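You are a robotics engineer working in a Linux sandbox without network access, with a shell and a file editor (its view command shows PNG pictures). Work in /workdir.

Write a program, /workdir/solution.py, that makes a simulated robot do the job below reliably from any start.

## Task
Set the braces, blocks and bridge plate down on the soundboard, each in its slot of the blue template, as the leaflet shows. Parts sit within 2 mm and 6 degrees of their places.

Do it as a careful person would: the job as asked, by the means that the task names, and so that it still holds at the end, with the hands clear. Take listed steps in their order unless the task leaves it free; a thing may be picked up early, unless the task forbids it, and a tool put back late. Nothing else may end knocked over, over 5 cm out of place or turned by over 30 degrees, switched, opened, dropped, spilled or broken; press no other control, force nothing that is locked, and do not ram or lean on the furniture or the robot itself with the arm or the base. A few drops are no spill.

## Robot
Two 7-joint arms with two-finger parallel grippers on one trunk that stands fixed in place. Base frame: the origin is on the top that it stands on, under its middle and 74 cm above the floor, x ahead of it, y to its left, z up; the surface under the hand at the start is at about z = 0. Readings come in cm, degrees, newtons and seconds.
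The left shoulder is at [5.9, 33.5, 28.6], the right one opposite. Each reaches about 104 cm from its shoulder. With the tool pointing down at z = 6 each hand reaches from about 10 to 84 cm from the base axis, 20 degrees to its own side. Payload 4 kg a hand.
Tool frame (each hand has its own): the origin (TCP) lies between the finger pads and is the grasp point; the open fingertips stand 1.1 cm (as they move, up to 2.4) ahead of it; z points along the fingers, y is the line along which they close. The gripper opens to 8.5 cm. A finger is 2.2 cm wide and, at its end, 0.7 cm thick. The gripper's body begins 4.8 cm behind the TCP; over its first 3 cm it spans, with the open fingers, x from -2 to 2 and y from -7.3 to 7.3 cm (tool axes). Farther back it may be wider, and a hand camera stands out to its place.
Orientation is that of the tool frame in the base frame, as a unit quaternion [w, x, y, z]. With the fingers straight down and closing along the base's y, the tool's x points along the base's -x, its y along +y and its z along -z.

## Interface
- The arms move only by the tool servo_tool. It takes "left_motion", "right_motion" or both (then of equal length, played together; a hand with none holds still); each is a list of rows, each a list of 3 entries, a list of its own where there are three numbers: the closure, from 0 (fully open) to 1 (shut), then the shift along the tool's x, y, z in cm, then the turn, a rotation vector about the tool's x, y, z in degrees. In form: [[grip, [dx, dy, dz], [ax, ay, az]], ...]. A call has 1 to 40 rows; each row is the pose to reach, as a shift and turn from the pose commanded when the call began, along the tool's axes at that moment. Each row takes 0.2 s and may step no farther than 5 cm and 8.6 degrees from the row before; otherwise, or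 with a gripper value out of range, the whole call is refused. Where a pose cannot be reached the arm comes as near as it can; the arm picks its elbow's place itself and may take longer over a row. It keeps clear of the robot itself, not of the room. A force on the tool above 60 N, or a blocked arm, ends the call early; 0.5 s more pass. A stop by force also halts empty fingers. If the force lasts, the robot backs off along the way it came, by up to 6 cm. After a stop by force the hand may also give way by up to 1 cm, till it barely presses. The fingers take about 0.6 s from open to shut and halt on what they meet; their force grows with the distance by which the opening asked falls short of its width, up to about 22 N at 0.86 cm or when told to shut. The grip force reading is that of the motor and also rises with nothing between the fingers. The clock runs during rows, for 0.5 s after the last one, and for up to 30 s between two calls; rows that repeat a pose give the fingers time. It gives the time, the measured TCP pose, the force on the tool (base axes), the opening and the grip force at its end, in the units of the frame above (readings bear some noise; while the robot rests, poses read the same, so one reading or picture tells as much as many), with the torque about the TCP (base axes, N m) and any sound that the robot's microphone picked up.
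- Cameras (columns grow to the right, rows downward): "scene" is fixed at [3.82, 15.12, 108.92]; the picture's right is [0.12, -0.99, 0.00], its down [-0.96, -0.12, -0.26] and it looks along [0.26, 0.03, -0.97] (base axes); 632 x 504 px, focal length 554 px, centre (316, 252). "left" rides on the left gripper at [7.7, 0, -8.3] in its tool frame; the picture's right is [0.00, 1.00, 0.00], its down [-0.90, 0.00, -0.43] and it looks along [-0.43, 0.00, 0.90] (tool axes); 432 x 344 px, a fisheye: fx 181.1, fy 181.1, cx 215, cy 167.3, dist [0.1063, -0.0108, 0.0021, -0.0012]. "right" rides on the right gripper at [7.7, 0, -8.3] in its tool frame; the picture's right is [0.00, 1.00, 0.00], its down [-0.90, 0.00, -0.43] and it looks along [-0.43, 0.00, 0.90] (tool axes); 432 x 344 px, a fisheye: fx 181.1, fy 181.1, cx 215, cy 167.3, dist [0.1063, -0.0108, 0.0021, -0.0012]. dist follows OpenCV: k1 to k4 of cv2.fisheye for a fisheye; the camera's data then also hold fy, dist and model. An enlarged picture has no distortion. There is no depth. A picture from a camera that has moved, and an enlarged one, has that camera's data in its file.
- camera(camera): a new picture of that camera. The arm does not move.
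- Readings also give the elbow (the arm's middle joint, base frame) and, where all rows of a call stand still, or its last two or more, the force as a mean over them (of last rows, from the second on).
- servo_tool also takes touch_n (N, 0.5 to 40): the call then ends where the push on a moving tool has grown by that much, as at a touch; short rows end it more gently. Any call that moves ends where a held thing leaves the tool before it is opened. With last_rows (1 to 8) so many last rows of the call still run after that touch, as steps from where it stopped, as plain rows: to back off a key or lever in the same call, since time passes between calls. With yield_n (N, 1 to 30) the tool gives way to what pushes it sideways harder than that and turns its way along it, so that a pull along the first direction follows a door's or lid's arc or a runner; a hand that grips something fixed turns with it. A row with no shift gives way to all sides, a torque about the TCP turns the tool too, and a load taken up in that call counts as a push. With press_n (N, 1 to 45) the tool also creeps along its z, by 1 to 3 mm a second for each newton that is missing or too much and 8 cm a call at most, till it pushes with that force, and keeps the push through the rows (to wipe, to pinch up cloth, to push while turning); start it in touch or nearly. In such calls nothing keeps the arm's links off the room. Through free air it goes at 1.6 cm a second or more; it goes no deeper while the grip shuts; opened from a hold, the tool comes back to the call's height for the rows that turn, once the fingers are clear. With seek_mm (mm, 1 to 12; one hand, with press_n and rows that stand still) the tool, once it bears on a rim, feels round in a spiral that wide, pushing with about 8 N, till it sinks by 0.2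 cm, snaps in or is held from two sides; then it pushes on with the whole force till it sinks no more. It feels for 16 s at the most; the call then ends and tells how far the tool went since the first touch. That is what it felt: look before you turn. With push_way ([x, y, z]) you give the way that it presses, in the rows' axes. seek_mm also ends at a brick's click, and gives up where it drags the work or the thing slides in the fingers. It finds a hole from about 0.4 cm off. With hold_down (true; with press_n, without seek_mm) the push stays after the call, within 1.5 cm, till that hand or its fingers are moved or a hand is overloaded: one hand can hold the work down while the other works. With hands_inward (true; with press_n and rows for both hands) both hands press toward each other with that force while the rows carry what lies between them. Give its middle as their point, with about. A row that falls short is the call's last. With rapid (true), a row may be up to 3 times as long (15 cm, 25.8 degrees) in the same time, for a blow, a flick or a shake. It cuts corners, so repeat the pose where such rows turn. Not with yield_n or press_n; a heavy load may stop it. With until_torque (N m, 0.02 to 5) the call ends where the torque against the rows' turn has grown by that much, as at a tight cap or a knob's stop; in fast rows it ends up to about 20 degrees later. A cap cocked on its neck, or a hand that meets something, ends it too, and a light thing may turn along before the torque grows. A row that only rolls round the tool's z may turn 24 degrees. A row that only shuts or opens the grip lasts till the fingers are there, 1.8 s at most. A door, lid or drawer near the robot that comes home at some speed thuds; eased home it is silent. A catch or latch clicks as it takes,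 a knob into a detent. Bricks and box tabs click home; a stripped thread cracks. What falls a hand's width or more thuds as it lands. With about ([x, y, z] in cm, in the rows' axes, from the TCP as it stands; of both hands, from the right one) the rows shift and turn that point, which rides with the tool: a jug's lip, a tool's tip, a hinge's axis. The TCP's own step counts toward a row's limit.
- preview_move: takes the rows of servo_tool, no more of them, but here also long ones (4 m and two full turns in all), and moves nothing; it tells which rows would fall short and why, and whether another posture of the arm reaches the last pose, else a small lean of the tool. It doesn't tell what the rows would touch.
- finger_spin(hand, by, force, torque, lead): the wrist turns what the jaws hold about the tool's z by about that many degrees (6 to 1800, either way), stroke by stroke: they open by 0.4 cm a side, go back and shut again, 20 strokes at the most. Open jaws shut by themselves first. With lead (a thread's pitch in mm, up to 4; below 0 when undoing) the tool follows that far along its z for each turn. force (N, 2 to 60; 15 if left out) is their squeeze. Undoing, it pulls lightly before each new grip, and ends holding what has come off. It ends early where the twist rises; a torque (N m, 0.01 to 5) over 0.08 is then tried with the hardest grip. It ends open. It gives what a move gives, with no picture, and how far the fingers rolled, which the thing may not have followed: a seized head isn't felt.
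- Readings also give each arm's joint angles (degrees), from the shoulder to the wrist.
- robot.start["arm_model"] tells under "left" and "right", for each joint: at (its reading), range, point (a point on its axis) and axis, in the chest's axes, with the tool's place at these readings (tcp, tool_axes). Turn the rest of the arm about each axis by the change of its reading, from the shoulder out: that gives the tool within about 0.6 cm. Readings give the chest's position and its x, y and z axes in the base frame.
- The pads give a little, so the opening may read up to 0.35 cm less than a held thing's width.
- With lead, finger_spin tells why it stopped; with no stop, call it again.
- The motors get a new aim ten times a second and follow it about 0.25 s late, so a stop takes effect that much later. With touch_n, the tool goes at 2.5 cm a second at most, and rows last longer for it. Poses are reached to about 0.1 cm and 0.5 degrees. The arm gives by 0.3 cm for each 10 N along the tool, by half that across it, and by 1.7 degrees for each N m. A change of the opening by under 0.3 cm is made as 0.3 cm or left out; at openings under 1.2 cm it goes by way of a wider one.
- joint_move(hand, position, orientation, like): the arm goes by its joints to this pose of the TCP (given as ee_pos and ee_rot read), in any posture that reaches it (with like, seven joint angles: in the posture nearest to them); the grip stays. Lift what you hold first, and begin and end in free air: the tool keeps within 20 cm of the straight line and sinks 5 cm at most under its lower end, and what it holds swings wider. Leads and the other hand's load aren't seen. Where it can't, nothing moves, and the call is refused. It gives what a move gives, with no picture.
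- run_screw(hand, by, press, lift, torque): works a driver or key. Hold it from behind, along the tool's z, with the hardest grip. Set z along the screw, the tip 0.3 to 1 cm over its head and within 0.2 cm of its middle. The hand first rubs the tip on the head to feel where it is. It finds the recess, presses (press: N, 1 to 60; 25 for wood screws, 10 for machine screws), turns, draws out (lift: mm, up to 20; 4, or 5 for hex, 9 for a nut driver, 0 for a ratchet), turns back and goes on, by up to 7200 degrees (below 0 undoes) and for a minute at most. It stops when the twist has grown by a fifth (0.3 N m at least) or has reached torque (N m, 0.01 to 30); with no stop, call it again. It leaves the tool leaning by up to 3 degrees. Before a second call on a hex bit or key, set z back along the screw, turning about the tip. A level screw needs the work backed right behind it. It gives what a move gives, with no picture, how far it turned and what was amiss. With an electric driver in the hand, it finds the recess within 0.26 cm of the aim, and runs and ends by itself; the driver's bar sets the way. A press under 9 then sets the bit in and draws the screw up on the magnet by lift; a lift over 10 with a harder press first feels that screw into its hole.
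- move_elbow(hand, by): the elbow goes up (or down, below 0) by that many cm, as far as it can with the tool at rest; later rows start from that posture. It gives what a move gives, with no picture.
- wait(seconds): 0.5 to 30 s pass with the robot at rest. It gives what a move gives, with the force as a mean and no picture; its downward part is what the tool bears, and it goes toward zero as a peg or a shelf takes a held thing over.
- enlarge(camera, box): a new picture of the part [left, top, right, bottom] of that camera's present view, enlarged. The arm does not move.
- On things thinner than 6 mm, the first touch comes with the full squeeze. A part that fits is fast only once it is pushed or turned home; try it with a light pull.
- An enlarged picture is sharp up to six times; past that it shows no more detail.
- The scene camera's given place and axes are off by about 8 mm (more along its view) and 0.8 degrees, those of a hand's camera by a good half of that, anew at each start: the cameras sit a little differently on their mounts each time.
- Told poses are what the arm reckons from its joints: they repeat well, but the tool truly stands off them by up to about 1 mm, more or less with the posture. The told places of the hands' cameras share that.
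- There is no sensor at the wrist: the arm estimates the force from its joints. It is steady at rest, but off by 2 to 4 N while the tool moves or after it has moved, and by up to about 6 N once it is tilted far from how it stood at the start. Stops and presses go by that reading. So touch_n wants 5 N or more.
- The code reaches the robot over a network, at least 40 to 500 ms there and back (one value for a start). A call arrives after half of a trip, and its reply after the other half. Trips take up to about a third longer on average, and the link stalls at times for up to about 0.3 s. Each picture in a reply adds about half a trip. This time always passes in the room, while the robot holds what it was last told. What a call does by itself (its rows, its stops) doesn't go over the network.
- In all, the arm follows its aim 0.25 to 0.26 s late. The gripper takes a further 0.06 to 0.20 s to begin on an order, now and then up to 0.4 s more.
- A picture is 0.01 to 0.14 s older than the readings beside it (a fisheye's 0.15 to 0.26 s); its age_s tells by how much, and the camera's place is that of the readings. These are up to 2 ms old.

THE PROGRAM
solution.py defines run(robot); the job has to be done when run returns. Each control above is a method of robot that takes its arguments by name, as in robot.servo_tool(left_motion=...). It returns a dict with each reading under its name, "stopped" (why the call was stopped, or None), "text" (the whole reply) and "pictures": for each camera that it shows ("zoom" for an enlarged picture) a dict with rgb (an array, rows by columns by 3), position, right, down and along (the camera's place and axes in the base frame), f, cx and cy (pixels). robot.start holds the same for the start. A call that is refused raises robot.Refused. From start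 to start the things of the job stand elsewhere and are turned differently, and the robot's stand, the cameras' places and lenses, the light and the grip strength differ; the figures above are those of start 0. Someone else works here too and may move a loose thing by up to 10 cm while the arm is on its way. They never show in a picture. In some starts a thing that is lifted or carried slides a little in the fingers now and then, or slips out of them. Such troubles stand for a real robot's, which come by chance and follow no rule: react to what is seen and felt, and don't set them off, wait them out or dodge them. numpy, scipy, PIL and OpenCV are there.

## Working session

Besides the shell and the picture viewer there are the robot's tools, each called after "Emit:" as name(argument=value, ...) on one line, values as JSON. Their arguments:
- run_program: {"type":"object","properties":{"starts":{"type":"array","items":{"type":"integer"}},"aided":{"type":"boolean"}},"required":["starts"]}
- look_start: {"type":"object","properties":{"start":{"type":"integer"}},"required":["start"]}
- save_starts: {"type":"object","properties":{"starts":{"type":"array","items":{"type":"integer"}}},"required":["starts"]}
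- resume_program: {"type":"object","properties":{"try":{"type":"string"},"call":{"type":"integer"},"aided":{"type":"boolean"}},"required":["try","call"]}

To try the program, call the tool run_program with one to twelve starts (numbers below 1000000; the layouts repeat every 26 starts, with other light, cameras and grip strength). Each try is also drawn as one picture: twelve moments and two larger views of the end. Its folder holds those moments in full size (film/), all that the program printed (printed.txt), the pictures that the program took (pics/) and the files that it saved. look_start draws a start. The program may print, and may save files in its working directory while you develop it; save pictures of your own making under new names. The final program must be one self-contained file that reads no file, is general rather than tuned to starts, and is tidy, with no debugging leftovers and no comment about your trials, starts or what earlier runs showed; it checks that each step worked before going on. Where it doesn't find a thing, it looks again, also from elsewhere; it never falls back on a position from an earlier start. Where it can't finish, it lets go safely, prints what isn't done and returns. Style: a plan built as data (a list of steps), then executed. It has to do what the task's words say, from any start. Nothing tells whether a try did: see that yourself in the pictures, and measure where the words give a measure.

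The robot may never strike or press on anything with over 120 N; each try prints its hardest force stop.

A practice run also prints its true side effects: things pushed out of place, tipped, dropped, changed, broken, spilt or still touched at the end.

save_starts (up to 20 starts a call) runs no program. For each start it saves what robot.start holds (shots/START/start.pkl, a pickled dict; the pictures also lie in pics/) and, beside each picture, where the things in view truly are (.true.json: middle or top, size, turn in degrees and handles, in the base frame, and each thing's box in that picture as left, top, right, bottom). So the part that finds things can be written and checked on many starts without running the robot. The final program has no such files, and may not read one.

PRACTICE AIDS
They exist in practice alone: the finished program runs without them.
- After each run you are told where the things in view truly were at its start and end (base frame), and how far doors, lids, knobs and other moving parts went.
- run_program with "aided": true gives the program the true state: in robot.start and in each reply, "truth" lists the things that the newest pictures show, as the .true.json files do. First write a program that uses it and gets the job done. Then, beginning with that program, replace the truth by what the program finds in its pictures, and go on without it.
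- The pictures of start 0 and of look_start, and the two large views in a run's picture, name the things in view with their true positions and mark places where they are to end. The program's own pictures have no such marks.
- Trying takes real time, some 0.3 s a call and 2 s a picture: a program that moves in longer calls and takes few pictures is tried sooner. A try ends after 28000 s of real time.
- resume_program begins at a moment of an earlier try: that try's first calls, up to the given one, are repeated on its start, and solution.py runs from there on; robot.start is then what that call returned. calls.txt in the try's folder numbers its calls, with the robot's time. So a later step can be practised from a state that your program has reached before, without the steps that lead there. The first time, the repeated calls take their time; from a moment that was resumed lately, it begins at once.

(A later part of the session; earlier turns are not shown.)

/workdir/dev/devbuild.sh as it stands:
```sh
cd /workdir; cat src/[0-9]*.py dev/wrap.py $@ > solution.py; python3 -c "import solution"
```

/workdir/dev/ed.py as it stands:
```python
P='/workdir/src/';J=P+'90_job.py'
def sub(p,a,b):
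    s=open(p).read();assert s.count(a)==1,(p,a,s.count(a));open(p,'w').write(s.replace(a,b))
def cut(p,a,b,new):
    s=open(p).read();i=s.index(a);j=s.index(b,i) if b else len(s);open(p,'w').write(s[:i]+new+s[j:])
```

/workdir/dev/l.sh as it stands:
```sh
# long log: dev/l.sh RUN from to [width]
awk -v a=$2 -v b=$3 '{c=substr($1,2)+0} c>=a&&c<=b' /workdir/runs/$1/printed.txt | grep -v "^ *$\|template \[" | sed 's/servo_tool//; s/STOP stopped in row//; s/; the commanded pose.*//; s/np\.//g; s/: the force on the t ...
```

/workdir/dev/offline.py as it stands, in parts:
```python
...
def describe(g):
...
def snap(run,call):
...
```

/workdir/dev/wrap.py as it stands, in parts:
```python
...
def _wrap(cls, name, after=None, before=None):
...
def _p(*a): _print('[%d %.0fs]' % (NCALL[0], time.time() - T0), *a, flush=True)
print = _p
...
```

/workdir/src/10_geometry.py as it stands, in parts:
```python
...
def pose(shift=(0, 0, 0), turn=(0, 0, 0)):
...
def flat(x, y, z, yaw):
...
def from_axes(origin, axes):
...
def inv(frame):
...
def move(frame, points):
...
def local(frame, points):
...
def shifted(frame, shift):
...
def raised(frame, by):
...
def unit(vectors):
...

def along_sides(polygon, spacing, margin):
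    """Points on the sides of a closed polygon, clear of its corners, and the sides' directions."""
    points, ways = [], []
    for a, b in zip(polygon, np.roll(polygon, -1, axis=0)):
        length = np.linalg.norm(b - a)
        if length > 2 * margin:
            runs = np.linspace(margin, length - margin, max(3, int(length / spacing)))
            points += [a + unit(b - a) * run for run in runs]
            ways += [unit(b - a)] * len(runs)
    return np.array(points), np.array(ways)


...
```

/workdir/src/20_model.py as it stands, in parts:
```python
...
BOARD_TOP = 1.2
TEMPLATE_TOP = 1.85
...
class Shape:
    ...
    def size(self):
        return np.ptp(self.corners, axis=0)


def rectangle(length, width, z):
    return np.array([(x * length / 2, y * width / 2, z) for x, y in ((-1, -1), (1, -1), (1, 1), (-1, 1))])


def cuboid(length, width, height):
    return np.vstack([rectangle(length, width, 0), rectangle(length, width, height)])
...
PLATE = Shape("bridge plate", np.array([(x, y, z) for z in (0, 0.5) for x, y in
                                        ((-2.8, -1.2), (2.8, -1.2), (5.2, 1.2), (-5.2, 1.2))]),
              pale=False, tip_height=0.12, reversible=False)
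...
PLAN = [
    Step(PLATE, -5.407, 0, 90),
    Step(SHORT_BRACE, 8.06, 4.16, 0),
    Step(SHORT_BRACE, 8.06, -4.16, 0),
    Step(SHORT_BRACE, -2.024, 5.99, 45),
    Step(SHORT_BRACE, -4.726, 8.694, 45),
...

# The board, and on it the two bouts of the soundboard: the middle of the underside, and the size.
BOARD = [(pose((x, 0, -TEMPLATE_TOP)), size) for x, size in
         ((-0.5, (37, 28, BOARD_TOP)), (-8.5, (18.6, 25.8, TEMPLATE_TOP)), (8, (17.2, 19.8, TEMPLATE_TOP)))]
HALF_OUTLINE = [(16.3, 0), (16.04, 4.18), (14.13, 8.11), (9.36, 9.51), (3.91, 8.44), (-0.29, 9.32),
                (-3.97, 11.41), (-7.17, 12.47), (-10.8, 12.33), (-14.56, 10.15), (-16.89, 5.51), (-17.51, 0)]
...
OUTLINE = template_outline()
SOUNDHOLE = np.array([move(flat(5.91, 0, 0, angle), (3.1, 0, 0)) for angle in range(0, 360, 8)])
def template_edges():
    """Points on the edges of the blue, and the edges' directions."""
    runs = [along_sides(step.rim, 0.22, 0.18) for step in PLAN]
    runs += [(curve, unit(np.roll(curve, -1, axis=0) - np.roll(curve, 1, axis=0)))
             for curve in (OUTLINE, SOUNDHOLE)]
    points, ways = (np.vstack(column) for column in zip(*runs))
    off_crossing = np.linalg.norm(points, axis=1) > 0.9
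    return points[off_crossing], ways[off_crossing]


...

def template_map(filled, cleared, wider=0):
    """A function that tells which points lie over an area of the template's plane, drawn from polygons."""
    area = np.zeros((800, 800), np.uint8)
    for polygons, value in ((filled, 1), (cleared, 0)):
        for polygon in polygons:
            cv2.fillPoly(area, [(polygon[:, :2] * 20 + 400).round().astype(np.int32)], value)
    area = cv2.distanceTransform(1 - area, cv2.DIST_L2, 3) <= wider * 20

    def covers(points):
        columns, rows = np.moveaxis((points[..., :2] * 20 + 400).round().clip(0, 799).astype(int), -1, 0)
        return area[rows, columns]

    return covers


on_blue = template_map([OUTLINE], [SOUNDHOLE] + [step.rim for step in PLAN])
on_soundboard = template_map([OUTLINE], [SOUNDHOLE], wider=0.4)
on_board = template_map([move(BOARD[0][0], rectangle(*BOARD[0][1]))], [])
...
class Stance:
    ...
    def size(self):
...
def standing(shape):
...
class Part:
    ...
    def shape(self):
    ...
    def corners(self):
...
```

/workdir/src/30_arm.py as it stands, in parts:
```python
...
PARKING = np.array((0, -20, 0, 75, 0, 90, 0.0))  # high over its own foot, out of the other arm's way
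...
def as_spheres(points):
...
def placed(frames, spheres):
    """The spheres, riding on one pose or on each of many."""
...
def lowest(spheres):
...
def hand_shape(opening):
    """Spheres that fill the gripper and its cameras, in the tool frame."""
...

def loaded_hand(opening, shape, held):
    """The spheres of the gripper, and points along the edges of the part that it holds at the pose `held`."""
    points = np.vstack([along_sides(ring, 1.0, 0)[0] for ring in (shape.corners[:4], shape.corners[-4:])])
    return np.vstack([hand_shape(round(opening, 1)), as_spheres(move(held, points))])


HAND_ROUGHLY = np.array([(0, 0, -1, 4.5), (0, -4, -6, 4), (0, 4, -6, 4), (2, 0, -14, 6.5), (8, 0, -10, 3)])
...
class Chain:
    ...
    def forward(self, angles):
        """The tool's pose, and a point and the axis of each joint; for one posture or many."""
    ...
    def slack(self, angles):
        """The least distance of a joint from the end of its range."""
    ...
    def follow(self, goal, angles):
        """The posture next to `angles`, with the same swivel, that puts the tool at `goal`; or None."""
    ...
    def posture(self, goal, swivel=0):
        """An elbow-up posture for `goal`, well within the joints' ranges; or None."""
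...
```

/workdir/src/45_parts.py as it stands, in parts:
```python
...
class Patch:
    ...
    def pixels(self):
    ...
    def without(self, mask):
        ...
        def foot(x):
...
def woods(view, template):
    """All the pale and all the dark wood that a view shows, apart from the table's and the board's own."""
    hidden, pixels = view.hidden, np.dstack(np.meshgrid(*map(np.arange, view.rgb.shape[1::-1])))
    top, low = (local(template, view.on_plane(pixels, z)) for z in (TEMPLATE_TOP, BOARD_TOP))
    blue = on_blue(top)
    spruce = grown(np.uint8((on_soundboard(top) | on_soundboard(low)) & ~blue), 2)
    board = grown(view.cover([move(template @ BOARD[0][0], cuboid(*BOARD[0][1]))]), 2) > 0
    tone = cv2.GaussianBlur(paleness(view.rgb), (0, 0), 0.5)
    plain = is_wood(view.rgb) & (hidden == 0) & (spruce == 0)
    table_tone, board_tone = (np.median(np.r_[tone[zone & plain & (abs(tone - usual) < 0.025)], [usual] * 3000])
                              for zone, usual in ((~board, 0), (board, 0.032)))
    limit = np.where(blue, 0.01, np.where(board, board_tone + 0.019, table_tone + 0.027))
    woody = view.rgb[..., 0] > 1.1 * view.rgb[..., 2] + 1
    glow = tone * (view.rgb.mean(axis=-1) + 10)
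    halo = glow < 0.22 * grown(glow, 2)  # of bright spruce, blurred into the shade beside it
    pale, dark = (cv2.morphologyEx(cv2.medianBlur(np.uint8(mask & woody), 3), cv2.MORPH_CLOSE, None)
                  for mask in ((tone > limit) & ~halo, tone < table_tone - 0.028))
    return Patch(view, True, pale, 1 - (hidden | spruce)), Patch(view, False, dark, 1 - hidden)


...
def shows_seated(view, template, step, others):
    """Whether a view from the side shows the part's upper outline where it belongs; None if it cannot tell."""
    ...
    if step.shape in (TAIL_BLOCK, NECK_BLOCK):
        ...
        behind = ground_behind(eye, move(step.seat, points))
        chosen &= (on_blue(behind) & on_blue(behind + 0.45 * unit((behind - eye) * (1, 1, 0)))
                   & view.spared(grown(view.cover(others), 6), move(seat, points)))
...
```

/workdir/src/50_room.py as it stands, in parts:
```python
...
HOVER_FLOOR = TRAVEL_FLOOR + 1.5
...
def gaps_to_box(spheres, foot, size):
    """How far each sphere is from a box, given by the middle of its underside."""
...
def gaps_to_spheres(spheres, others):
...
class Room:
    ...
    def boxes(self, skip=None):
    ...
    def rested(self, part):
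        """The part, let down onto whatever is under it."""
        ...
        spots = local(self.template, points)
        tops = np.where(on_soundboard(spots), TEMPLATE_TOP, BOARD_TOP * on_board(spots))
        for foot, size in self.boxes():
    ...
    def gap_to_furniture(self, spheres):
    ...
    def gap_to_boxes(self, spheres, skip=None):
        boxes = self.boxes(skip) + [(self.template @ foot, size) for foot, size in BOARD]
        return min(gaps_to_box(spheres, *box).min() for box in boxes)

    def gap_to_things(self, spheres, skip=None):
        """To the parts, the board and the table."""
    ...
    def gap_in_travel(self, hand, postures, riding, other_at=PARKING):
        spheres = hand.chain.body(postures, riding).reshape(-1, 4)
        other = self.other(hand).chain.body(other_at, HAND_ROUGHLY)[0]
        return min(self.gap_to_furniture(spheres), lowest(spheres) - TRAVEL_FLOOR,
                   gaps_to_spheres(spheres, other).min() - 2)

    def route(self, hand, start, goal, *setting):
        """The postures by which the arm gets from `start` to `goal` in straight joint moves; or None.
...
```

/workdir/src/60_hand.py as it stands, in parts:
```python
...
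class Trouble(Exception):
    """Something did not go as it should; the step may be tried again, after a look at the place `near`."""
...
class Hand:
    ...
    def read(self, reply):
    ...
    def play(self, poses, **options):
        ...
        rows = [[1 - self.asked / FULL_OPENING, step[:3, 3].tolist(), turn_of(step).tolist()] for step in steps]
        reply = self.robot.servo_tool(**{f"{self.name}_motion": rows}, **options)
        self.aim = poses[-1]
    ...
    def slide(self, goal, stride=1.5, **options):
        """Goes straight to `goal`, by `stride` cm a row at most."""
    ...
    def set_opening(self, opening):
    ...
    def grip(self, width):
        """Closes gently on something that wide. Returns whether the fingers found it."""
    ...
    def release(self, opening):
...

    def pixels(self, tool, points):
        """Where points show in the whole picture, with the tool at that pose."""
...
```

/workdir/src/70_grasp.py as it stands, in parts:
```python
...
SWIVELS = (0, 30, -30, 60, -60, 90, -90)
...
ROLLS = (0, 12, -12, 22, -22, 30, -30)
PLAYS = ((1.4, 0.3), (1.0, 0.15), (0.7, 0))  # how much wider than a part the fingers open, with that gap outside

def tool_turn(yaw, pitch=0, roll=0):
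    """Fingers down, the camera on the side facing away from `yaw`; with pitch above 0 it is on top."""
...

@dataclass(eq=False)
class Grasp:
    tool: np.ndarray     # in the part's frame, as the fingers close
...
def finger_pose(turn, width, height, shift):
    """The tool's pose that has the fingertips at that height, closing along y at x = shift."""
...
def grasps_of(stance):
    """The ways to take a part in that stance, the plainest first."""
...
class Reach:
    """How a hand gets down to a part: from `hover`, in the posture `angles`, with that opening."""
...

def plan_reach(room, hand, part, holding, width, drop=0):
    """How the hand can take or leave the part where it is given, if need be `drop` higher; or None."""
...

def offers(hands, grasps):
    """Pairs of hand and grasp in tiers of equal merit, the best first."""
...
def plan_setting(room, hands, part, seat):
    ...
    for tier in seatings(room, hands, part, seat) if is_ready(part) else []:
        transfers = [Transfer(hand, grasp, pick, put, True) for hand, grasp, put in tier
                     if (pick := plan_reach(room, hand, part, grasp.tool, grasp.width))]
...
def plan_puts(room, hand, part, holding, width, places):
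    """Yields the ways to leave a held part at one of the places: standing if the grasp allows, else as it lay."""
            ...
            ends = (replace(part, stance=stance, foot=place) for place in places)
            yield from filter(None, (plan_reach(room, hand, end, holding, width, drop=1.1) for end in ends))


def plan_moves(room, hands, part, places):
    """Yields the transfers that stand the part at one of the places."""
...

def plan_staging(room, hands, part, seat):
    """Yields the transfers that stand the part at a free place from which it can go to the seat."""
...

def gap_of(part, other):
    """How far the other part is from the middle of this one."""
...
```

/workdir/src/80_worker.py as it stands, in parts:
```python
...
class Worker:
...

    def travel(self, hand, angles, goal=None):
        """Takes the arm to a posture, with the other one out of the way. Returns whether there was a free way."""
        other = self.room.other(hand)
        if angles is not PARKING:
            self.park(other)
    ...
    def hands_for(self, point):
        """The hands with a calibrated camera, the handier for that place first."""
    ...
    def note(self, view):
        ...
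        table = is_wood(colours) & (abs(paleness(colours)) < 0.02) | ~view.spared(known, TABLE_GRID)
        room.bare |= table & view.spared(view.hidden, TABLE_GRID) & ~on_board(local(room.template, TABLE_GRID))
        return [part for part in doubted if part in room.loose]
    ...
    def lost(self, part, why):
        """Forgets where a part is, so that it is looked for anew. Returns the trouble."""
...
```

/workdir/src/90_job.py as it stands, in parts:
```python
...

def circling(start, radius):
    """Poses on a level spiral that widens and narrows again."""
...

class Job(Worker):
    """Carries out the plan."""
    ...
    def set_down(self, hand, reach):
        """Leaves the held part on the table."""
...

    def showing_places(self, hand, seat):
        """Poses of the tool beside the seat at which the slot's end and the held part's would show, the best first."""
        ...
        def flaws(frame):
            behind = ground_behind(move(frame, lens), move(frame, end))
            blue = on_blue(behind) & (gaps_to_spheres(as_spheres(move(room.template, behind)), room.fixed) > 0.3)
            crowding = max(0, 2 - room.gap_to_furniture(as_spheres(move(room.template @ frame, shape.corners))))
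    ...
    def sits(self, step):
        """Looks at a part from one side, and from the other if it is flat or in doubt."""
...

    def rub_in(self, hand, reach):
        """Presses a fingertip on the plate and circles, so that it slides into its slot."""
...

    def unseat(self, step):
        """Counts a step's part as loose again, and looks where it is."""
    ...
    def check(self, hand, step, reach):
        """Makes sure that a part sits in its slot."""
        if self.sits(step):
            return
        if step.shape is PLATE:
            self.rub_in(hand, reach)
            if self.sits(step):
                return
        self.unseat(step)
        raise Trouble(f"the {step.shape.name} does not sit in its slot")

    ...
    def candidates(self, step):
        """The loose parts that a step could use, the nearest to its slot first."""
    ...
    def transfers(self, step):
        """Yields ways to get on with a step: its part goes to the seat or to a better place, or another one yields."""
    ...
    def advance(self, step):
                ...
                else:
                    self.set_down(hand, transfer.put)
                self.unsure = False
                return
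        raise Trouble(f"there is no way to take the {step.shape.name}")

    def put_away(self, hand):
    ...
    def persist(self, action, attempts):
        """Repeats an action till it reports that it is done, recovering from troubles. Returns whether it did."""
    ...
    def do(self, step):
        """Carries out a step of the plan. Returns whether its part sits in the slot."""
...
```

```bash
cd /workdir; python3 - <<'E'
exec(open('/workdir/dev/ed.py').read())
import glob
F=lambda n:glob.glob(f'/workdir/src/{n}_*')[0]
cut(F(20),'# The board, and on it','HALF_OUTLINE =','''BOARD_CORNERS = cuboid(37, 28, BOARD_TOP) - (0.5, 0, TEMPLATE_TOP)
''')
sub(F(20),'''    runs += [(curve, unit(np.roll(curve, -1, axis=0) - np.roll(curve, 1, axis=0)))
             for curve in (OUTLINE, SOUNDHOLE)]''','''    runs += [(curve, tangents(curve)) for curve in (OUTLINE, SOUNDHOLE)]''')
sub(F(10),'''def along_sides(''','''def tangents(loop):
    return unit(np.roll(loop, -1, axis=0) - np.roll(loop, 1, axis=0))


def along_sides(''')
cut(F(20),'def template_map(','@dataclass(eq=False)\nclass Stance','''class Area:
    """A level surface at the height `top`, drawn from polygons in the template's frame."""

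    def __init__(self, top, filled, cleared=()):
        outside = np.ones((801, 801), np.uint8)
        for polygons, value in (([filled], 0), (cleared, 1)):
            for polygon in polygons:
                cv2.fillPoly(outside, [(polygon[:, :2] * 20 + 400).round().astype(np.int32)], value)
        self.top, self.distances = top, cv2.distanceTransform(outside, cv2.DIST_L2, 5) / 20

    def distance(self, points):
        """How far the points are from it, seen from above."""
        mapped = points[..., :2].clip(-20, 20)
        columns, rows = np.moveaxis((mapped * 20 + 400).round().astype(int), -1, 0)
        return self.distances[rows, columns] + abs(points[..., :2] - mapped).max(axis=-1)

    def under(self, points):
        return self.distance(points) == 0


BLUE = Area(TEMPLATE_TOP, OUTLINE, [SOUNDHOLE] + [step.rim for step in PLAN])
SOUNDBOARD = Area(TEMPLATE_TOP, OUTLINE + np.cross((0, 0, 0.4), tangents(OUTLINE)), [SOUNDHOLE])
BOARD = Area(BOARD_TOP, BOARD_CORNERS[:4])


''')
sub(F(45),'blue = on_blue(top)','blue = BLUE.under(top)')
sub(F(45),'(on_soundboard(top) | on_soundboard(low))','(SOUNDBOARD.under(top) | SOUNDBOARD.under(low))')
sub(F(45),'move(template @ BOARD[0][0], cuboid(*BOARD[0][1]))','move(template, BOARD_CORNERS)')
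sub(F(45),'(on_blue(behind) & on_blue(behind +','(BLUE.under(behind) & BLUE.under(behind +')
sub(F(50),'np.where(on_soundboard(spots), TEMPLATE_TOP, BOARD_TOP * on_board(spots))','np.max([area.top * area.under(spots) for area in (BOARD, SOUNDBOARD)], axis=0)')
sub(F(50),'''        boxes = self.boxes(skip) + [(self.template @ foot, size) for foot, size in BOARD]
        return min(gaps_to_box(spheres, *box).min() for box in boxes)''','''        """To the parts and the board."""
        spots = local(self.template, spheres[:, :3])
        gaps = [np.hypot(area.distance(spots), np.maximum(spheres[:, 2] - area.top, 0)) - spheres[:, 3]
                for area in (BOARD, SOUNDBOARD)]
        return np.min(gaps + [gaps_to_box(spheres, *box) for box in self.boxes(skip)])''')
sub(F(50),'''        other = self.other(hand).chain.body(other_at, HAND_ROUGHLY)[0]
''','''        other = self.other(hand)
        other = other.chain.body(other_at, HAND_ROUGHLY if other.load is None else other.riding)[0]
''')
sub(F(80),'~on_board(local(','~BOARD.under(local(')
sub(J,'blue = on_blue(behind) &','blue = BLUE.under(behind) &')

# planning
cut(F(70),'def plan_reach(','def offers(','''def plan_approach(room, hand, part, tool, hover, opening):
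    """How the arm gets straight from `hover` to `tool`, clear of the furniture; or None."""
    for swivel in SWIVELS:
        near = hand.chain.posture(tool, swivel)
        far = None if near is None else hand.chain.follow(hover, near)
        if far is not None and hand.chain.slack(far) > 2:
            postures = [near, (near + far) / 2, far]
            body = hand.chain.body(postures, hand_shape(round(opening, 1))).reshape(-1, 4)
            elbows = as_spheres(hand.chain.forward(postures)[1][:, 3])
            if room.gap_to_furniture(body) > 0 and room.gap_to_furniture(elbows) > ELBOW_ROOM:
                return Reach(part, tool, hover, far, opening)
    return None


def plan_reach(room, hand, part, holding, width, drop=0):
    """How the hand can take or leave the part where it is given, if need be `drop` higher; or None."""
    tool = part.frame @ holding
    tool = raised(tool, np.clip(0.1 - lowest(placed(tool, hand_shape(round(width, 1)))), 0, drop))
    for play, gap in PLAYS:
        spheres = placed(tool, hand_shape(round(width + play + 2 * gap, 1)))
        if room.gap_to_things(spheres, skip=part) > 0 and room.gap_to_furniture(spheres) > 0:
            rise = HOVER_FLOOR - lowest(placed(tool, loaded_hand(width + play, part.shape, inv(holding))))
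            return plan_approach(room, hand, part, tool, raised(tool, rise), width + play)
    return None


@dataclass
class Transfer:
    """A part's way from where it is to its slot, to another place, or into the other hand."""
    hand: Hand
    grasp: Grasp
    pick: Reach
    put: Reach
    to_slot: bool = False
    relay: "Transfer" = None  # its further way in the other hand

    def is_free(self, room):
        riding = loaded_hand(self.grasp.width, self.pick.part.shape, inv(self.grasp.holding))
        return (room.route(self.hand, self.pick.angles, self.put.angles, riding) is not None
                and (self.relay is None or self.relay.is_free(room)))


''')
sub(F(70),'''PLAYS = (''','''ELBOW_ROOM = 8  # the elbow wanders while the tool goes straight
PLAYS = (''')
sub(F(70),'Transfer(hand, grasp, pick, put, True)','Transfer(hand, grasp, pick, put, to_slot=True)')
sub(F(70),'drop=1.1','drop=0.3')
cut(F(70),'def plan_moves(','def plan_staging(','''def plan_standing(room, hand, part, grasp, places):
    """How the hand can stand the part at one of the places with that grasp; or None."""
    upright = replace(part, stance=standing(part.shape))
    return next(plan_puts(room.without(part), hand, upright, grasp.holding, grasp.width, places), None)


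def meetings(giver, giving, taking):
    """Yields poses of a part in the air at which the hands that have these two grasps lean to their own sides."""
    ways = giving.holding[:3, 2], taking.holding[:3, 2]
    up, left = -unit(ways[0] + ways[1]), unit(ways[1] - ways[0]) * np.sign(giver.chain.shoulder[1])
    level = inv(from_axes((giving.holding[:3, 3] + taking.holding[:3, 3]) / 2, [np.cross(left, up), left, up]))
    for z, x, y, yaw in itertools.product((13, 19), (30, 23, 37), (8, -8), (0, 25, -25)):
        yield flat(x, y, z, yaw) @ level


def plan_handover(room, giver, giving, pick, places):
    """The transfer in which the other hand takes a fallen part over and stands it at one of the places; or None."""
    def apart(taking):
        shapes = [[placed(grasp.holding @ pose((0, 0, -back)), hand_shape(round(grasp.width + 1, 1)))
                   for back in (0, 0.7, 1.5, 3)] for grasp in (giving, taking)]
        return all(gaps_to_spheres(np.vstack(a), b[0]).min() > 0.3 for a, b in (shapes, shapes[::-1]))

    def reach(hand, grasp, part):
        tool = part.frame @ grasp.holding
        hover = tool @ pose((0, 0, -9))
        spheres = placed(tool, loaded_hand(grasp.width, part.shape, inv(grasp.holding)))
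        return lowest(spheres) > HOVER_FLOOR and plan_approach(room, hand, part, tool, hover, grasp.width + 1)

    taker, upright = room.other(giver), standing(pick.part.shape)
    for taking in itertools.islice(filter(apart, grasps_of(upright)[:150]), 4):
        put = plan_standing(room, taker, pick.part, taking, places)
        for frame in meetings(giver, giving, taking) if put else []:
            aloft = replace(pick.part, stance=upright, foot=frame)
            if (give := reach(giver, giving, aloft)) and (take := reach(taker, taking, aloft)):
                return Transfer(giver, giving, pick, give, relay=Transfer(taker, taking, take, put))
    return None


def plan_moves(room, hands, part, places):
    """Yields the transfers that stand the part at one of the places."""
    places = list(itertools.islice(places, 60))
    picks = ((hand, grasp, pick) for hand, grasp in itertools.chain(*offers(hands, grasps_of(part.stance)))
             if (pick := plan_reach(room, hand, part, grasp.tool, grasp.width)))
    for hand, grasp, pick in itertools.islice(picks, 40):
        if put := plan_standing(room, hand, part, grasp, places):
            yield Transfer(hand, grasp, pick, put)
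        elif not part.stance.standing and (handover := plan_handover(room, hand, grasp, pick, places)):
            yield handover


''')
sub(F(80),'''    def travel(self, hand, angles, goal=None):
        """Takes the arm to a posture, with the other one out of the way. Returns whether there was a free way."""
        other = self.room.other(hand)
        if angles is not PARKING:''','''    def travel(self, hand, angles, goal=None):
        """Takes the arm to a posture, with an idle other one out of the way. Returns whether there was a free way."""
        other = self.room.other(hand)
        if angles is not PARKING and other.load is None:''')
sub(J,'''    def showing_places(''','''    def hand_over(self, giver, give, relay):
        """Passes the held part to the other hand, which sets it down."""
        taker, take = relay.hand, relay.pick
        taker.set_opening(take.opening)
        if not (self.travel(giver, give.angles, give.hover) and giver.slide(give.tool)
                and self.travel(taker, take.angles, take.hover)):
            raise Trouble("the hands cannot get together")
        try:
            tool = giver.tool @ giver.held @ relay.grasp.holding
            if taker.slide(tool, touch_n=7) and taker.grip(relay.grasp.width):
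                taker.load, taker.held = take.part, inv(relay.grasp.holding)
                giver.release(give.opening)
        finally:
            for hand, reach in ((taker, take), (giver, give)):
                if hand.load is None:
                    hand.set_opening(reach.opening)
                    hand.slide(reach.hover)
        if taker.load is None:
            raise Trouble(f"the other hand missed the {take.part.shape.name}")
        self.set_down(taker, relay.put)

    def showing_places(''')
sub(J,'''                else:
                    self.set_down(hand, transfer.put)''','''                elif transfer.relay:
                    self.hand_over(hand, transfer.put, transfer.relay)
                else:
                    self.set_down(hand, transfer.put)''')
E
cat > /tmp/t1.py <<'E'
exec(open('/workdir/dev/offline.py').read())
for run,call in (('026_start10',492),('026_start16',315),('025_start15',825)):
    job,step=snap(run,call);t=time.time()
    for k,tr in enumerate(itertools.islice(job.transfers(step),3)):
        print(run,'%.1fs'%(time.time()-t),tr.pick.part.shape.name,tr.pick.part.stance.standing,tr.hand.name,describe(tr.grasp),tr.grasp.tool[:3,3],tr.put.tool[:3,3],tr.put.angles,tr.relay and (describe(tr.relay.grasp),tr.relay.pick.angles,tr.relay.put.part.foot[:3,3]),tr.is_free(job.room),'%.1fs'%(time.time()-t))
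E
timeout 300 python3 /tmp/t1.py
```

```text
026_start10 0.4s transverse bar False left cost0.0 lean(0,-90) x0.0 w1.7 [-0.   2.1  0.9] [28.7 -6.2 12.7] [  25.6   15.6    0.   138.2  -86.4   39.7 -116.7] ('cost2.7 lean(-12,0) x2.6 w0.9', array([ -11.6,   14.9,    0. ,  136.8,  -56.4,   56.2, -123.9]), array([38., 12.,  0.])) True 0.4s
026_start10 0.4s transverse bar False left cost0.0 lean(-0,-90) x-0.0 w1.7 [0.  2.1 0.9] [28.7 -6.2 12.7] [ 25.6  15.6   0.  138.2 -86.4  39.7  63.3] ('cost2.7 lean(-12,0) x2.6 w0.9', array([ -11.6,   14.9,    0. ,  136.8,  -56.4,   56.2, -123.9]), array([38., 12.,  0.])) True 0.5s
026_start10 0.5s transverse bar False left cost0.8 lean(0,-90) x1.5 w1.7 [1.5 2.1 0.9] [32.2  9.5 13. ] [  13.9   17.4   30.   136.4  -60.3   64.  -118.3] ('cost1.5 lean(0,0) x-3.0 w0.9', array([  27.1,   14.2,    0. ,  139.2,  -87.4,   39.1, -129.3]), array([38., 12.,  0.])) True 0.5s
026_start16 0.9s short brace False right cost2.5 lean(-22,-68) x-0.1 w1.3 [0.8 2.5 0.7] [37.1  6.4 13.3] [ 19.6  21.8   0.  124.5 -73.7  43.9  41.1] ('cost3.0 lean(0,0) x0.0 w3.4', array([ 14.3,  22.4,  30. , 128.8, -61.5,  66.9, -52.7]), array([17., -9.,  0.])) True 0.9s
026_start16 1.0s short brace False right cost3.5 lean(-32,-58) x-0.1 w1.3 [1.2 2.5 0.7] [37.1  6.4 13.3] [ 19.6  21.7   0.  124.5 -73.5  44.   41. ] ('cost3.0 lean(0,0) x0.0 w3.4', array([ 14.2,  22.4,  30. , 128.9, -61.5,  66.9, -62.5]), array([17., -9.,  0.])) True 1.0s
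026_start16 1.1s short brace False right cost3.9 lean(-22,-68) x-0.1 w1.3 [0.8 2.5 0.7] [37.1  6.4 13.3] [  19.6   21.8    0.   124.5  -73.7   43.9 -138.9] ('cost3.0 lean(0,0) x0.0 w3.4', array([ 14.3,  22.4,  30. , 128.8, -61.5,  66.9, -52.7]), array([17., -9.,  0.])) True 1.1s
025_start15 0.3s short brace False right cost0.0 lean(0,-90) x0.0 w1.3 [-0.   2.3  0.7] [37.   6.6 13.2] [ 19.9  21.8   0.  124.7 -74.1  43.7  41.4] ('cost3.0 lean(0,0) x0.0 w3.4', array([ -8.8,  20.8,   0. , 127.8, -56.6,  56.8, -37.9]), array([17.,  0.,  0.])) True 0.3s
025_start15 0.3s short brace False right cost0.0 lean(-0,-90) x-0.0 w1.3 [0.  2.3 0.7] [37.   6.6 13.2] [  19.9   21.8    0.   124.7  -74.1   43.7 -138.6] ('cost3.0 lean(0,0) x0.0 w3.4', array([ -8.8,  20.8,   0. , 127.8, -56.6,  56.8, -37.9]), array([17.,  0.,  0.])) True 0.3s
025_start15 0.4s short brace False right cost0.2 lean(0,-90) x0.5 w1.3 [0.5 2.3 0.7] [36.8  6.6 13.2] [ 20.   21.6   0.  125.1 -74.4  43.6  41.6] ('cost3.0 lean(0,0) x0.0 w3.4', array([ -8.7,  21.1,   0. , 127.4, -56.5,  56.9, -38.2]), array([17.,  0.,  0.])) True 0.4s
```

```bash
cd /workdir; grep "STEP" runs/026_start10/printed.txt | tail -3; grep "STEP" runs/026_start16/printed.txt | tail -3; cat >> dev/wrap.py <<'E'
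_wrap(Job, 'hand_over', None, lambda s, g, give, r: _p('hand over at', give.tool[:3, 3], 'taker cost %.1f w %.1f' % (r.grasp.cost, r.grasp.width)))
_wrap(Hand, 'grip', lambda r, h, w: r or _p('   grip missed: %.2f for %.2f' % (h.opening, w)))
E
cat > /tmp/x6.py <<'E'
RESUME=('/workdir/runs/026_start10',491)
def _rest(job,k):
    job.persist(lambda: job.do(PLAN[k]), 3)
    job.persist(job.withdraw, 4)
E
sh dev/devbuild.sh /tmp/x6.py
```

```text
[491 302s] STEP 11 transverse bar 3
[491 303s] STEP 11 transverse bar 3
[491 303s] STEP 11 transverse bar 3
[314 191s] STEP 6 short brace 8
[314 191s] STEP 6 short brace 8
[314 191s] STEP 6 short brace 8
```

Emit:
resume_program(try="026_start10", call=491, aided=true)

```text
start 10: the program ran to its end; ended at 1092 s after 69 calls; force stops 0; side effects: none; picture: runs/028_start10/film.png
truly, at the start (base frame, cm): wide cross brace middle [39.7, 27.0, 0.8], turned 0.0 degrees; slim cross brace middle [40.4, 9.6, 0.8], turned 179.0 degrees; transverse bar middle [43.8, 20.7, 0.9], turned -9.0 degrees; long tone bar middle [45.8, 14.5, 0.7], turned 9.0 degrees; short tone bar middle [13.3, 10.9, 0.7], turned -15.0 degrees; short brace middle [30.3, 34.3, 0.7], turned 52.0 degrees; short brace middle [4.9, 7.4, 0.7], turned -105.0 degrees; short brace middle [51.9, 5.5, 0.7], turned 128.0 degrees; short brace middle [29.4, 16.1, 0.7], turned 115.0 degrees; short brace middle [31.1, 22.6, 0.7], turned 152.0 degrees; short brace middle [30.4, 39.3, 0.7], turned 128.0 degrees; neck block middle [13.6, 27.4, 2.5], turned 121.0 degrees; tail block middle [22.2, 22.1, 2.5], turned 47.0 degrees; bridge plate middle [40.9, 33.5, 1.1], turned -99.0 degrees; plate rest middle [40.9, 33.5, 0.4], turned -99.0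 degrees; leaflet middle [64.1, 2.3, 13.3], turned -90.0 degrees
truly, at the end (base frame, cm): wide cross brace middle [34.1, -9.6, 2.2], turned -45.0 degrees; slim cross brace middle [37.3, -9.6, 2.2], turned -135.0 degrees; transverse bar middle [35.7, -22.1, 2.3], turned 0.0 degrees; long tone bar middle [36.2, -1.5, 2.2], turned 11.0 degrees; short tone bar middle [34.4, 1.4, 2.2], turned 12.0 degrees; short brace middle [29.7, -9.1, 2.1], turned -135.0 degrees; short brace middle [44.4, -6.4, 2.1], turned 135.0 degrees; short brace middle [39.9, -19.3, 2.1], turned 90.0 degrees; short brace middle [31.5, -19.3, 2.1], turned 90.0 degrees; short brace middle [41.7, -9.2, 2.1], turned 135.0 degrees; short brace middle [27.0, -6.5, 2.1], turned 45.0 degrees; neck block middle [13.6, 27.4, 2.5], turned 121.0 degrees; tail block middle [22.2, 22.1, 2.5], turned 47.0 degrees; bridge plate middle [35.7, -5.8, 1.7], turned -90.0 degrees
```

```bash
cd /workdir; sh dev/l.sh 028_start10 0 9999 170
```

```text
[491 261s] STEP 11 transverse bar 3
[493 263s] take transverse bar FALLEN1 [43.51 19.65  0.  ] -10.5 left cost 0.0 lean [0. 0.] x -0.0 open 3.1
[495 264s]    again [-0.4  0.4  0. ] mm [ 0.  0. -0.] deg
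[499 266s]    again [-0.  -0.2  0. ] mm [ 0.    0.   -0.22] deg
[506 269s]    took w=1.68
[506 269s] hand over at [28.73 -6.21 12.7 ] taker cost 2.7 w 0.9
[520 287s] set down transverse bar [38. 12.  0.] 0.0
[527 300s]      {'touch_n': 5}  10 (right hand)
[531 302s] take transverse bar [38. 12.  0.] 0.0 right cost 0.0 lean [0. 0.] x -0.0 open 2.3
[533 303s]    again [ 1.9 -0.2  0. ] mm [0.   0.   0.09] deg
[537 305s]    again [ 0.1 -0.1  0. ] mm [0.  0.  0.1] deg
[544 308s]    took w=0.88
[548 311s]    held [-0.3  0.4 -0. ] mm [-0.   -0.    0.17] deg
[551 312s]      {'touch_n': 5}  5 (right hand)
[551 312s]    insert True [-0.4  0.1 -0.2] mm [0.11 0.11 0.11] deg dz 0.2 [-1.1  1.3  2.7]
[558 316s]    seated? [True_, True_]
[560 318s] end
```

View /workdir/runs/028_start10/film.png

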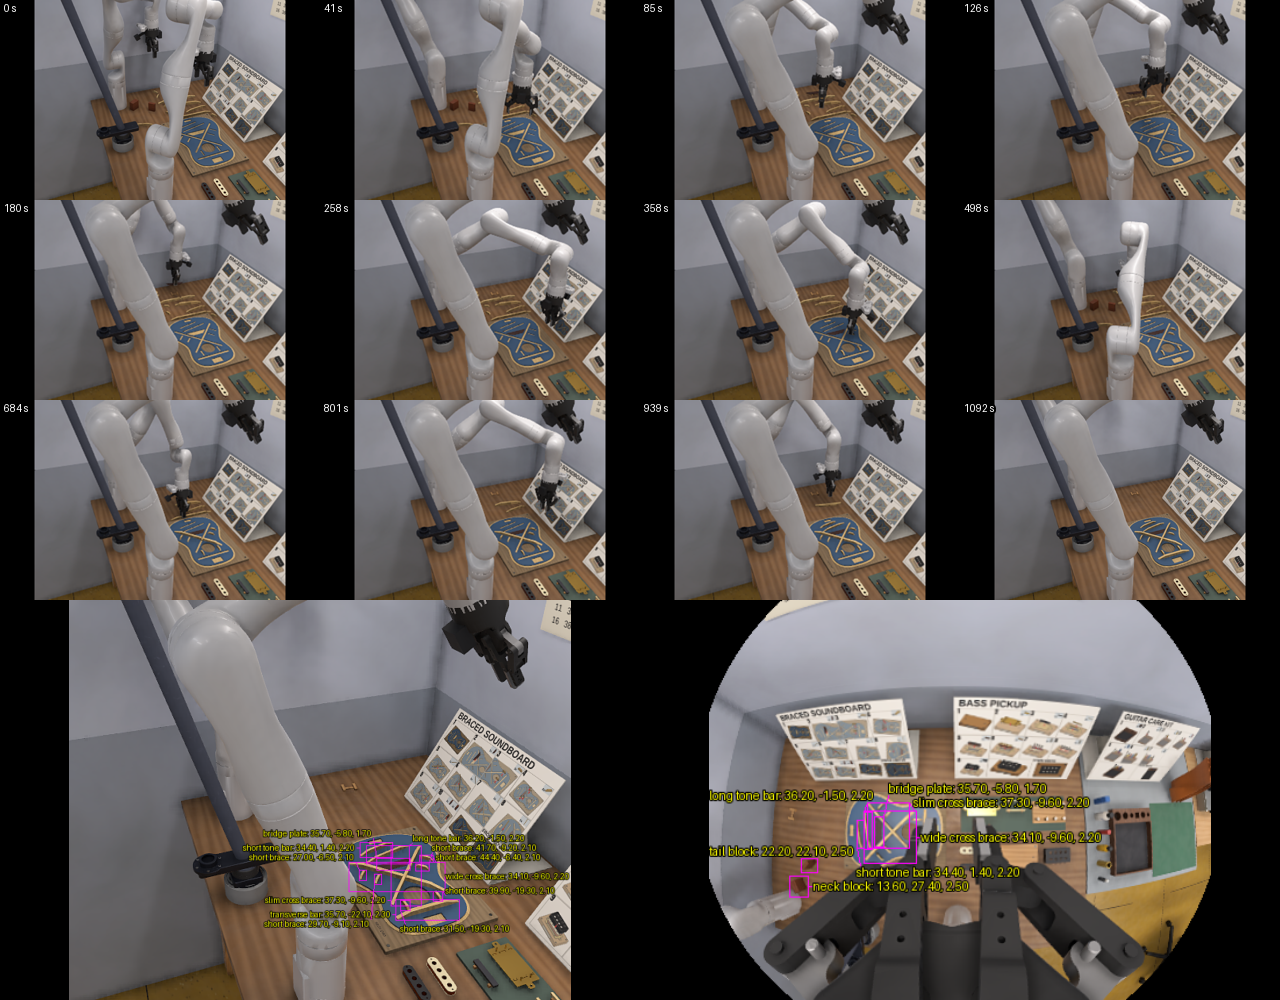

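```bash
cd /workdir; sed -i "s/026_start10',491/026_start16',314/" /tmp/x6.py; sh dev/devbuild.sh /tmp/x6.py
```

```text
(no output)
```

Emit:
resume_program(try="026_start16", call=314, aided=true)

```text
start 16: the program ran to its end; ended at 584 s after 6 calls; force stops 0; side effects: none; picture: runs/029_start16/film.png
truly, at the start (base frame, cm): wide cross brace middle [39.4, 26.3, 0.8], turned 3.0 degrees; slim cross brace middle [38.4, 22.8, 0.8], turned -3.0 degrees; transverse bar middle [42.7, 18.9, 0.9], turned -4.0 degrees; long tone bar middle [44.4, 14.9, 0.7], turned 1.0 degrees; short tone bar middle [23.2, 30.3, 0.7], turned -85.0 degrees; short brace middle [13.1, 15.1, 0.7], turned 78.0 degrees; short brace middle [41.6, 38.6, 0.7], turned -73.0 degrees; short brace middle [14.4, 26.7, 0.7], turned -49.0 degrees; short brace middle [21.2, 19.5, 0.7], turned -14.0 degrees; short brace middle [14.1, 0.5, 0.7], turned 112.0 degrees; short brace middle [18.4, 3.8, 0.7], turned -144.0 degrees; neck block middle [4.3, 19.8, 2.5], turned 56.0 degrees; tail block middle [34.1, 11.9, 2.5], turned 77.0 degrees; bridge plate middle [39.8, 32.0, 1.1], turned -101.0 degrees; leaflet middle [63.6, 6.1, 13.3], turned -91.0 degrees; plate rest middle [39.8, 32.0, 0.4], turned -101.0 degrees
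truly, at the end (base frame, cm): wide cross brace middle [39.4, 26.3, 0.8], turned 3.0 degrees; slim cross brace middle [38.4, 22.8, 0.8], turned -3.0 degrees; transverse bar middle [42.7, 18.9, 0.9], turned -4.0 degrees; long tone bar middle [44.4, 14.9, 0.7], turned 1.0 degrees; short tone bar middle [23.2, 30.3, 0.7], turned -85.0 degrees; short brace middle [31.6, -19.3, 2.1], turned -90.0 degrees; short brace middle [42.1, 38.7, 0.3], turned -72.0 degrees; short brace middle [44.4, -6.5, 2.1], turned 135.0 degrees; short brace middle [41.7, -9.2, 2.1], turned 135.0 degrees; short brace middle [39.9, -19.3, 2.1], turned -90.0 degrees; short brace middle [34.9, -18.4, 1.5], turned -74.0 degrees; neck block middle [4.3, 19.8, 2.5], turned 56.0 degrees; tail block middle [34.1, 11.9, 2.5], turned 77.0 degrees; bridge plate middle [35.6, -5.8, 1.7], turned -90.0 degrees
```

```bash
cd /workdir; sh dev/l.sh 029_start16 0 9999 170
```

```text
[314 163s] STEP 6 short brace 8
[316 164s] take short brace FALLEN1 [ 34.94 -18.35   1.2 ] 106.0 left cost 2.5 lean [-22.   0.] x 0.8 open 2.0
[318 165s]    again [-0.3  0.5  0. ] mm [0.  0.  1.2] deg
[318 165s] Trouble: there is no room for the fingers at the short brace.
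[318 165s] STEP 6 short brace 8
[318 165s] Trouble: there is no way to take the short brace.
[318 165s] STEP 6 short brace 8
[318 166s] Trouble: there is no way to take the short brace.
[320 167s] end
```

```bash
cd /workdir; grep -B4 -A3 "slipped out" runs/0{1,2}*/printed.txt | grep -v "again\|template\|took" | sed 's/runs.//; s/.printed.txt//; s/servo_tool//; s/; the comm.*//' | grep "left the tool\|slipped\|take \|held \[" | cut -c1-150 | head -40
```

```text
015_start3-[150 85s]     joint_move {'hand': 'left', 'position': [43.48386025456305, 14.380810218239752, 9.644091847723509]} STOP stopped (left hand):
015_start3-[155 89s] take bridge plate [43.27 29.94  0.8 ] 177.7 left cost 0.0 lean [0. 0.] x -0.0 open 3.8 to [35.74 -5.78  1.83] -0.1
015_start3-[354 176s]      {} STOP stopped in row 5 (left hand): the held thing left the tool
015_start3-[356 178s] take short brace [56.13 36.79  0.  ] 75.6 left cost 0.0 lean [0. 0.] x -0.0 open 2.0 to [41.72 -9.17  1.45] 134.9
015_start3-[486 256s]      {} STOP stopped in row 5 (left hand): the held thing left the tool
015_start3-[488 259s] take short brace [38.5  32.88  0.  ] 86.8 left cost 3.0 lean [0. 0.] x -0.0 open 4.8 to [32. 33.  0.] 0.0
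017_start15-[671 445s]      {} STOP stopped in row 5 (left hand): the held thing left the tool
017_start15:[671 445s] Trouble: the tail block slipped out of the fingers.
017_start15-[676 447s] take tail block [46.84 19.98  0.  ] 82.4 left cost 0.0 lean [-0.  0.] x 0.0 open 2.8
017_start7-[172 95s]     joint_move {'hand': 'left'} STOP stopped (left hand): the held thing left the tool
017_start7:[172 95s] Trouble: the short brace slipped out of the fingers.
017_start7-[330 180s]      {} STOP stopped in row 4 (right hand): the held thing left the tool
017_start7:[330 180s] Trouble: the short brace slipped out of the fingers.
017_start7-[344 193s] take short brace [22.56 37.    0.  ] 130.6 right cost 0.0 lean [0. 0.] x -0.0 open 2.0
017_start7-[573 433s]     joint_move {'hand': 'left'} STOP stopped (left hand): the held thing left the tool
017_start7:[573 433s] Trouble: the slim cross brace slipped out of the fingers.
024_start3-[84 51s]     joint_move {'hand': 'left'} STOP stopped (left hand): the held thing left the tool
024_start3:[84 51s] Trouble: the slim cross brace slipped out of the fingers.
025_start15-[558 386s]     joint_move {'hand': 'left'} STOP stopped (left hand): the held thing left the tool
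025_start15:[558 386s] Trouble: the short brace slipped out of the fingers.
026_start10-[488 298s]      {} STOP stopped in row 5 (left hand): the held thing left the tool
026_start10:[488 298s] Trouble: the transverse bar slipped out of the fingers.
026_start16-[100 56s]     joint_move {'hand': 'left'} STOP stopped (left hand): the held thing left the tool
026_start16:[100 56s] Trouble: the short brace slipped out of the fingers.
```

```bash
cd /workdir; python3 - <<'E'
exec(open('/workdir/dev/ed.py').read())
import glob
F=lambda n:glob.glob(f'/workdir/src/{n}_*')[0]
sub(F(60),'''    def pixels(self, tool''','''    def pixels(self, tool''')
sub(F(30),'''def loaded_hand(opening, shape, held):
    """The spheres of the gripper, and points along the edges of the part that it holds at the pose `held`."""
    points = np.vstack([along_sides(ring, 1.0, 0)[0] for ring in (shape.corners[:4], shape.corners[-4:])])
    return np.vstack([hand_shape(round(opening, 1)), as_spheres(move(held, points))])''','''def loaded_hand(opening, shape, held):
    """The spheres of the gripper, and points along the edges of the part that it holds at the pose `held`."""
    return np.vstack([hand_shape(round(opening, 1)), as_spheres(move(held, shape.edge_points))])''')
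sub(F(20),'''        return np.ptp(self.corners, axis=0)


def rectangle''','''        return np.ptp(self.corners, axis=0)

    @functools.cached_property
    def edge_points(self):
        return np.vstack([along_sides(ring, 1.0, 0)[0] for ring in (self.corners[:4], self.corners[-4:])])


def rectangle''')
sub(F(70),'''def gap_of(part, other):''','''def plan_drag(room, hand, part):
    """How the shut fingertips get onto a part, and the shift to where most grasps would fit; or None."""
    def choice(shift):
        moved = replace(part, foot=shifted(part.foot, shift))
        edges = as_spheres(move(raised(moved.frame, 0.2), part.shape.edge_points))
        return others.gap_to_boxes(edges) > 0 and sum(
            bool(plan_reach(others, hand, others.rested(moved), grasp.tool, grasp.width)) for grasp in grasps)

    others, grasps = room.without(part), grasps_of(part.stance)[:60:3] + grasps_of(part.stance)[60::40]
    shift = max((move(flat(0, 0, 0, way), (far, 0, 0)) for far in (1, 1.8) for way in range(0, 360, 30)), key=choice)
    on_top = (inv(part.stance.frame) @ finger_pose(tool_turn(yaw, pitch), 0, part.stance.size[2] + 0.3, 0)
              for pitch in (0, 22, -22, 42, 62) for yaw in (0, 180, 90, 270))
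    reach = next(filter(None, (plan_reach(room, hand, part, tool, 0) for tool in on_top)), None)
    return (reach, shift) if reach and choice(shift) else None


def gap_of(part, other):''')
cut(J,'def circling(','class Job','''CIRCLING = [move(flat(0, 0, 0, 1440 * share), (0.3 * np.sin(np.pi * share), 0, 0)) for share in np.linspace(0, 1, 37)]


''')
cut(J,'    def rub_in(','    def unseat(','''    def rub(self, hand, reach, shifts):
        """Presses the shut fingertips on a part and takes it through the level shifts. Returns whether it could."""
        hand.set_opening(0)
        if not self.travel(hand, reach.angles, reach.hover):
            return False
        hand.slide(raised(reach.tool, 1.2))
        hand.slide(raised(reach.tool, -0.8), stride=0.25, touch_n=5)
        hand.play([shifted(hand.aim, shift) for shift in shifts], press_n=6, push_way=(-hand.tool[2, :3]).tolist())
        hand.rise()
        return True

    def drag(self, part):
        """Drags a part that cannot be taken to where it has more room, and has it looked for anew."""
        for hand in self.hands_for(part.middle):
            reach, shift = plan_drag(self.room, hand, part) or (None, None)
            if reach and self.rub(hand, reach, np.linspace((0, 0, 0), shift, 12)):
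                self.unsure = True
                raise self.lost(part, f"the {part.shape.name} had to be dragged clear")
        raise Trouble(f"there is no way to take the {part.shape.name}")

''')
sub(J,'''        if self.sits(step):
            return
        if step.shape is PLATE:
            self.rub_in(hand, reach)
            if self.sits(step):
                return
        self.unseat(step)
        raise Trouble(f"the {step.shape.name} does not sit in its slot")''','''        if not (self.sits(step) or step.shape is PLATE and self.rub(hand, reach, CIRCLING) and self.sits(step)):
            self.unseat(step)
            raise Trouble(f"the {step.shape.name} does not sit in its slot")''')
sub(J,'''                return
        raise Trouble(f"there is no way to take the {step.shape.name}")''','''                return
        self.drag(self.candidates(step)[0])''')
E
echo "_wrap(Job, 'rub', None, lambda s, h, r, sh: _p('rub', h.name, r.tool[:3, 3], sh[-1]))" >> dev/wrap.py
sed -i 's/PLAN\[k\]), 3)/PLAN[k]), 6)/' /tmp/x6.py; sh dev/devbuild.sh /tmp/x6.py
```

```text
(no output)
```

Emit:
resume_program(try="026_start16", call=314, aided=true)

```text
start 16: the program ran to its end; ended at 768 s after 101 calls; force stops 0; side effects: none; picture: runs/030_start16/film.png
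truly, at the start (base frame, cm): wide cross brace middle [39.4, 26.3, 0.8], turned 3.0 degrees; slim cross brace middle [38.4, 22.8, 0.8], turned -3.0 degrees; transverse bar middle [42.7, 18.9, 0.9], turned -4.0 degrees; long tone bar middle [44.4, 14.9, 0.7], turned 1.0 degrees; short tone bar middle [23.2, 30.3, 0.7], turned -85.0 degrees; short brace middle [13.1, 15.1, 0.7], turned 78.0 degrees; short brace middle [41.6, 38.6, 0.7], turned -73.0 degrees; short brace middle [14.4, 26.7, 0.7], turned -49.0 degrees; short brace middle [21.2, 19.5, 0.7], turned -14.0 degrees; short brace middle [14.1, 0.5, 0.7], turned 112.0 degrees; short brace middle [18.4, 3.8, 0.7], turned -144.0 degrees; neck block middle [4.3, 19.8, 2.5], turned 56.0 degrees; tail block middle [34.1, 11.9, 2.5], turned 77.0 degrees; bridge plate middle [39.8, 32.0, 1.1], turned -101.0 degrees; leaflet middle [63.6, 6.1, 13.3], turned -91.0 degrees; plate rest middle [39.8, 32.0, 0.4], turned -101.0 degrees
truly, at the end (base frame, cm): wide cross brace middle [39.4, 26.3, 0.8], turned 3.0 degrees; slim cross brace middle [38.4, 22.8, 0.8], turned -3.0 degrees; transverse bar middle [42.7, 18.9, 0.9], turned -4.0 degrees; long tone bar middle [44.4, 14.9, 0.7], turned 1.0 degrees; short tone bar middle [23.2, 30.3, 0.7], turned -85.0 degrees; short brace middle [31.6, -19.3, 2.1], turned -90.0 degrees; short brace middle [44.4, -6.5, 2.1], turned 135.0 degrees; short brace middle [41.7, -9.2, 2.1], turned 135.0 degrees; short brace middle [39.9, -19.3, 2.1], turned -90.0 degrees; short brace middle [27.0, -6.5, 2.1], turned -137.0 degrees; neck block middle [4.3, 19.8, 2.5], turned 56.0 degrees; tail block middle [34.1, 11.9, 2.5], turned 77.0 degrees; bridge plate middle [35.6, -5.8, 1.7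], turned -90.0 degrees
```

```bash
cd /workdir; sh dev/l.sh 030_start16 0 9999 170
```

```text
[314 1s] STEP 6 short brace 8
[316 2s] take short brace FALLEN1 [ 34.94 -18.35   1.2 ] 106.0 left cost 2.5 lean [-22.   0.] x 0.8 open 2.0
[318 3s]    again [-0.1  0.4  0. ] mm [0.   0.   0.63] deg
[318 3s] Trouble: there is no room for the fingers at the short brace.
[318 3s] STEP 6 short brace 8
[321 5s] take short brace FALLEN1 [ 34.91 -18.37   1.2 ] 106.6 left cost 4.5 lean [-42.   0.] x 1.6 open 2.0
[323 6s]    again [-0.4  0.1  0. ] mm [0.   0.   0.61] deg
[323 6s] Trouble: there is no room for the fingers at the short brace.
[323 6s] STEP 6 short brace 8
[323 6s] rub left [ 34.92 -18.41   4.53] [0.87 0.5  0.  ]
[329 11s]      {'touch_n': 5}  9 (left hand)
[331 13s]    near [ 34.92 -18.41   1.5 ]
[331 13s] Trouble: the short brace had to be dragged clear.
[331 13s] STEP 6 short brace 7
[336 15s]    examined [ 34.92 -18.41] 7 [3.4]
[339 17s]    discovered short brace FALLEN1 [ 35.7 -17.9   1.2] 105.5 0.92
[339 17s]    examined [ 44.49 -21.08] 8 []
[341 18s] take short brace FALLEN1 [ 35.7 -17.9   1.2] 105.5 left cost 0.0 lean [0. 0.] x -0.0 open 2.3
[343 19s]    again [ 0.7 -0.1  0. ] mm [0.   0.   0.25] deg
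[347 20s]    again [ 0.2 -0.1  0. ] mm [0.   0.   0.58] deg
[357 24s]    took w=1.33
[357 24s] hand over at [37.    9.43 13.17] taker cost 3.0 w 3.4
[370 35s] set down short brace [17. -9.  0.] 0.0
[377 44s]      {'touch_n': 5}  9 (right hand)
[381 47s] take short brace [17. -9.  0.] 0.0 right cost 0.0 lean [-0.  0.] x 0.0 open 2.0
[383 48s]    again [-0.3  0.1  0. ] mm [ 0.    0.   -1.01] deg
[387 49s]    again [0.3 0.4 0. ] mm [0.   0.   0.41] deg
[397 53s]    took w=0.59
[401 57s]    held [ 1.1 -0.3  0. ] mm [ 0.    0.   -0.16] deg
[406 59s]      {'touch_n': 5}  5 (right hand)
[408 68s]      {'press_n': 6, 'seek_mm': 2} STOP None
[409 75s]      {'press_n': 6, 'seek_mm': 2} STOP None
[409 75s]    insert True [-0.1  0.5 -1.4] mm [0.91 0.5  1.95] deg dz 1.4 [ 1.6 -1.3  6.1]
[414 78s]    seated? [True_]
[415 79s] end
```

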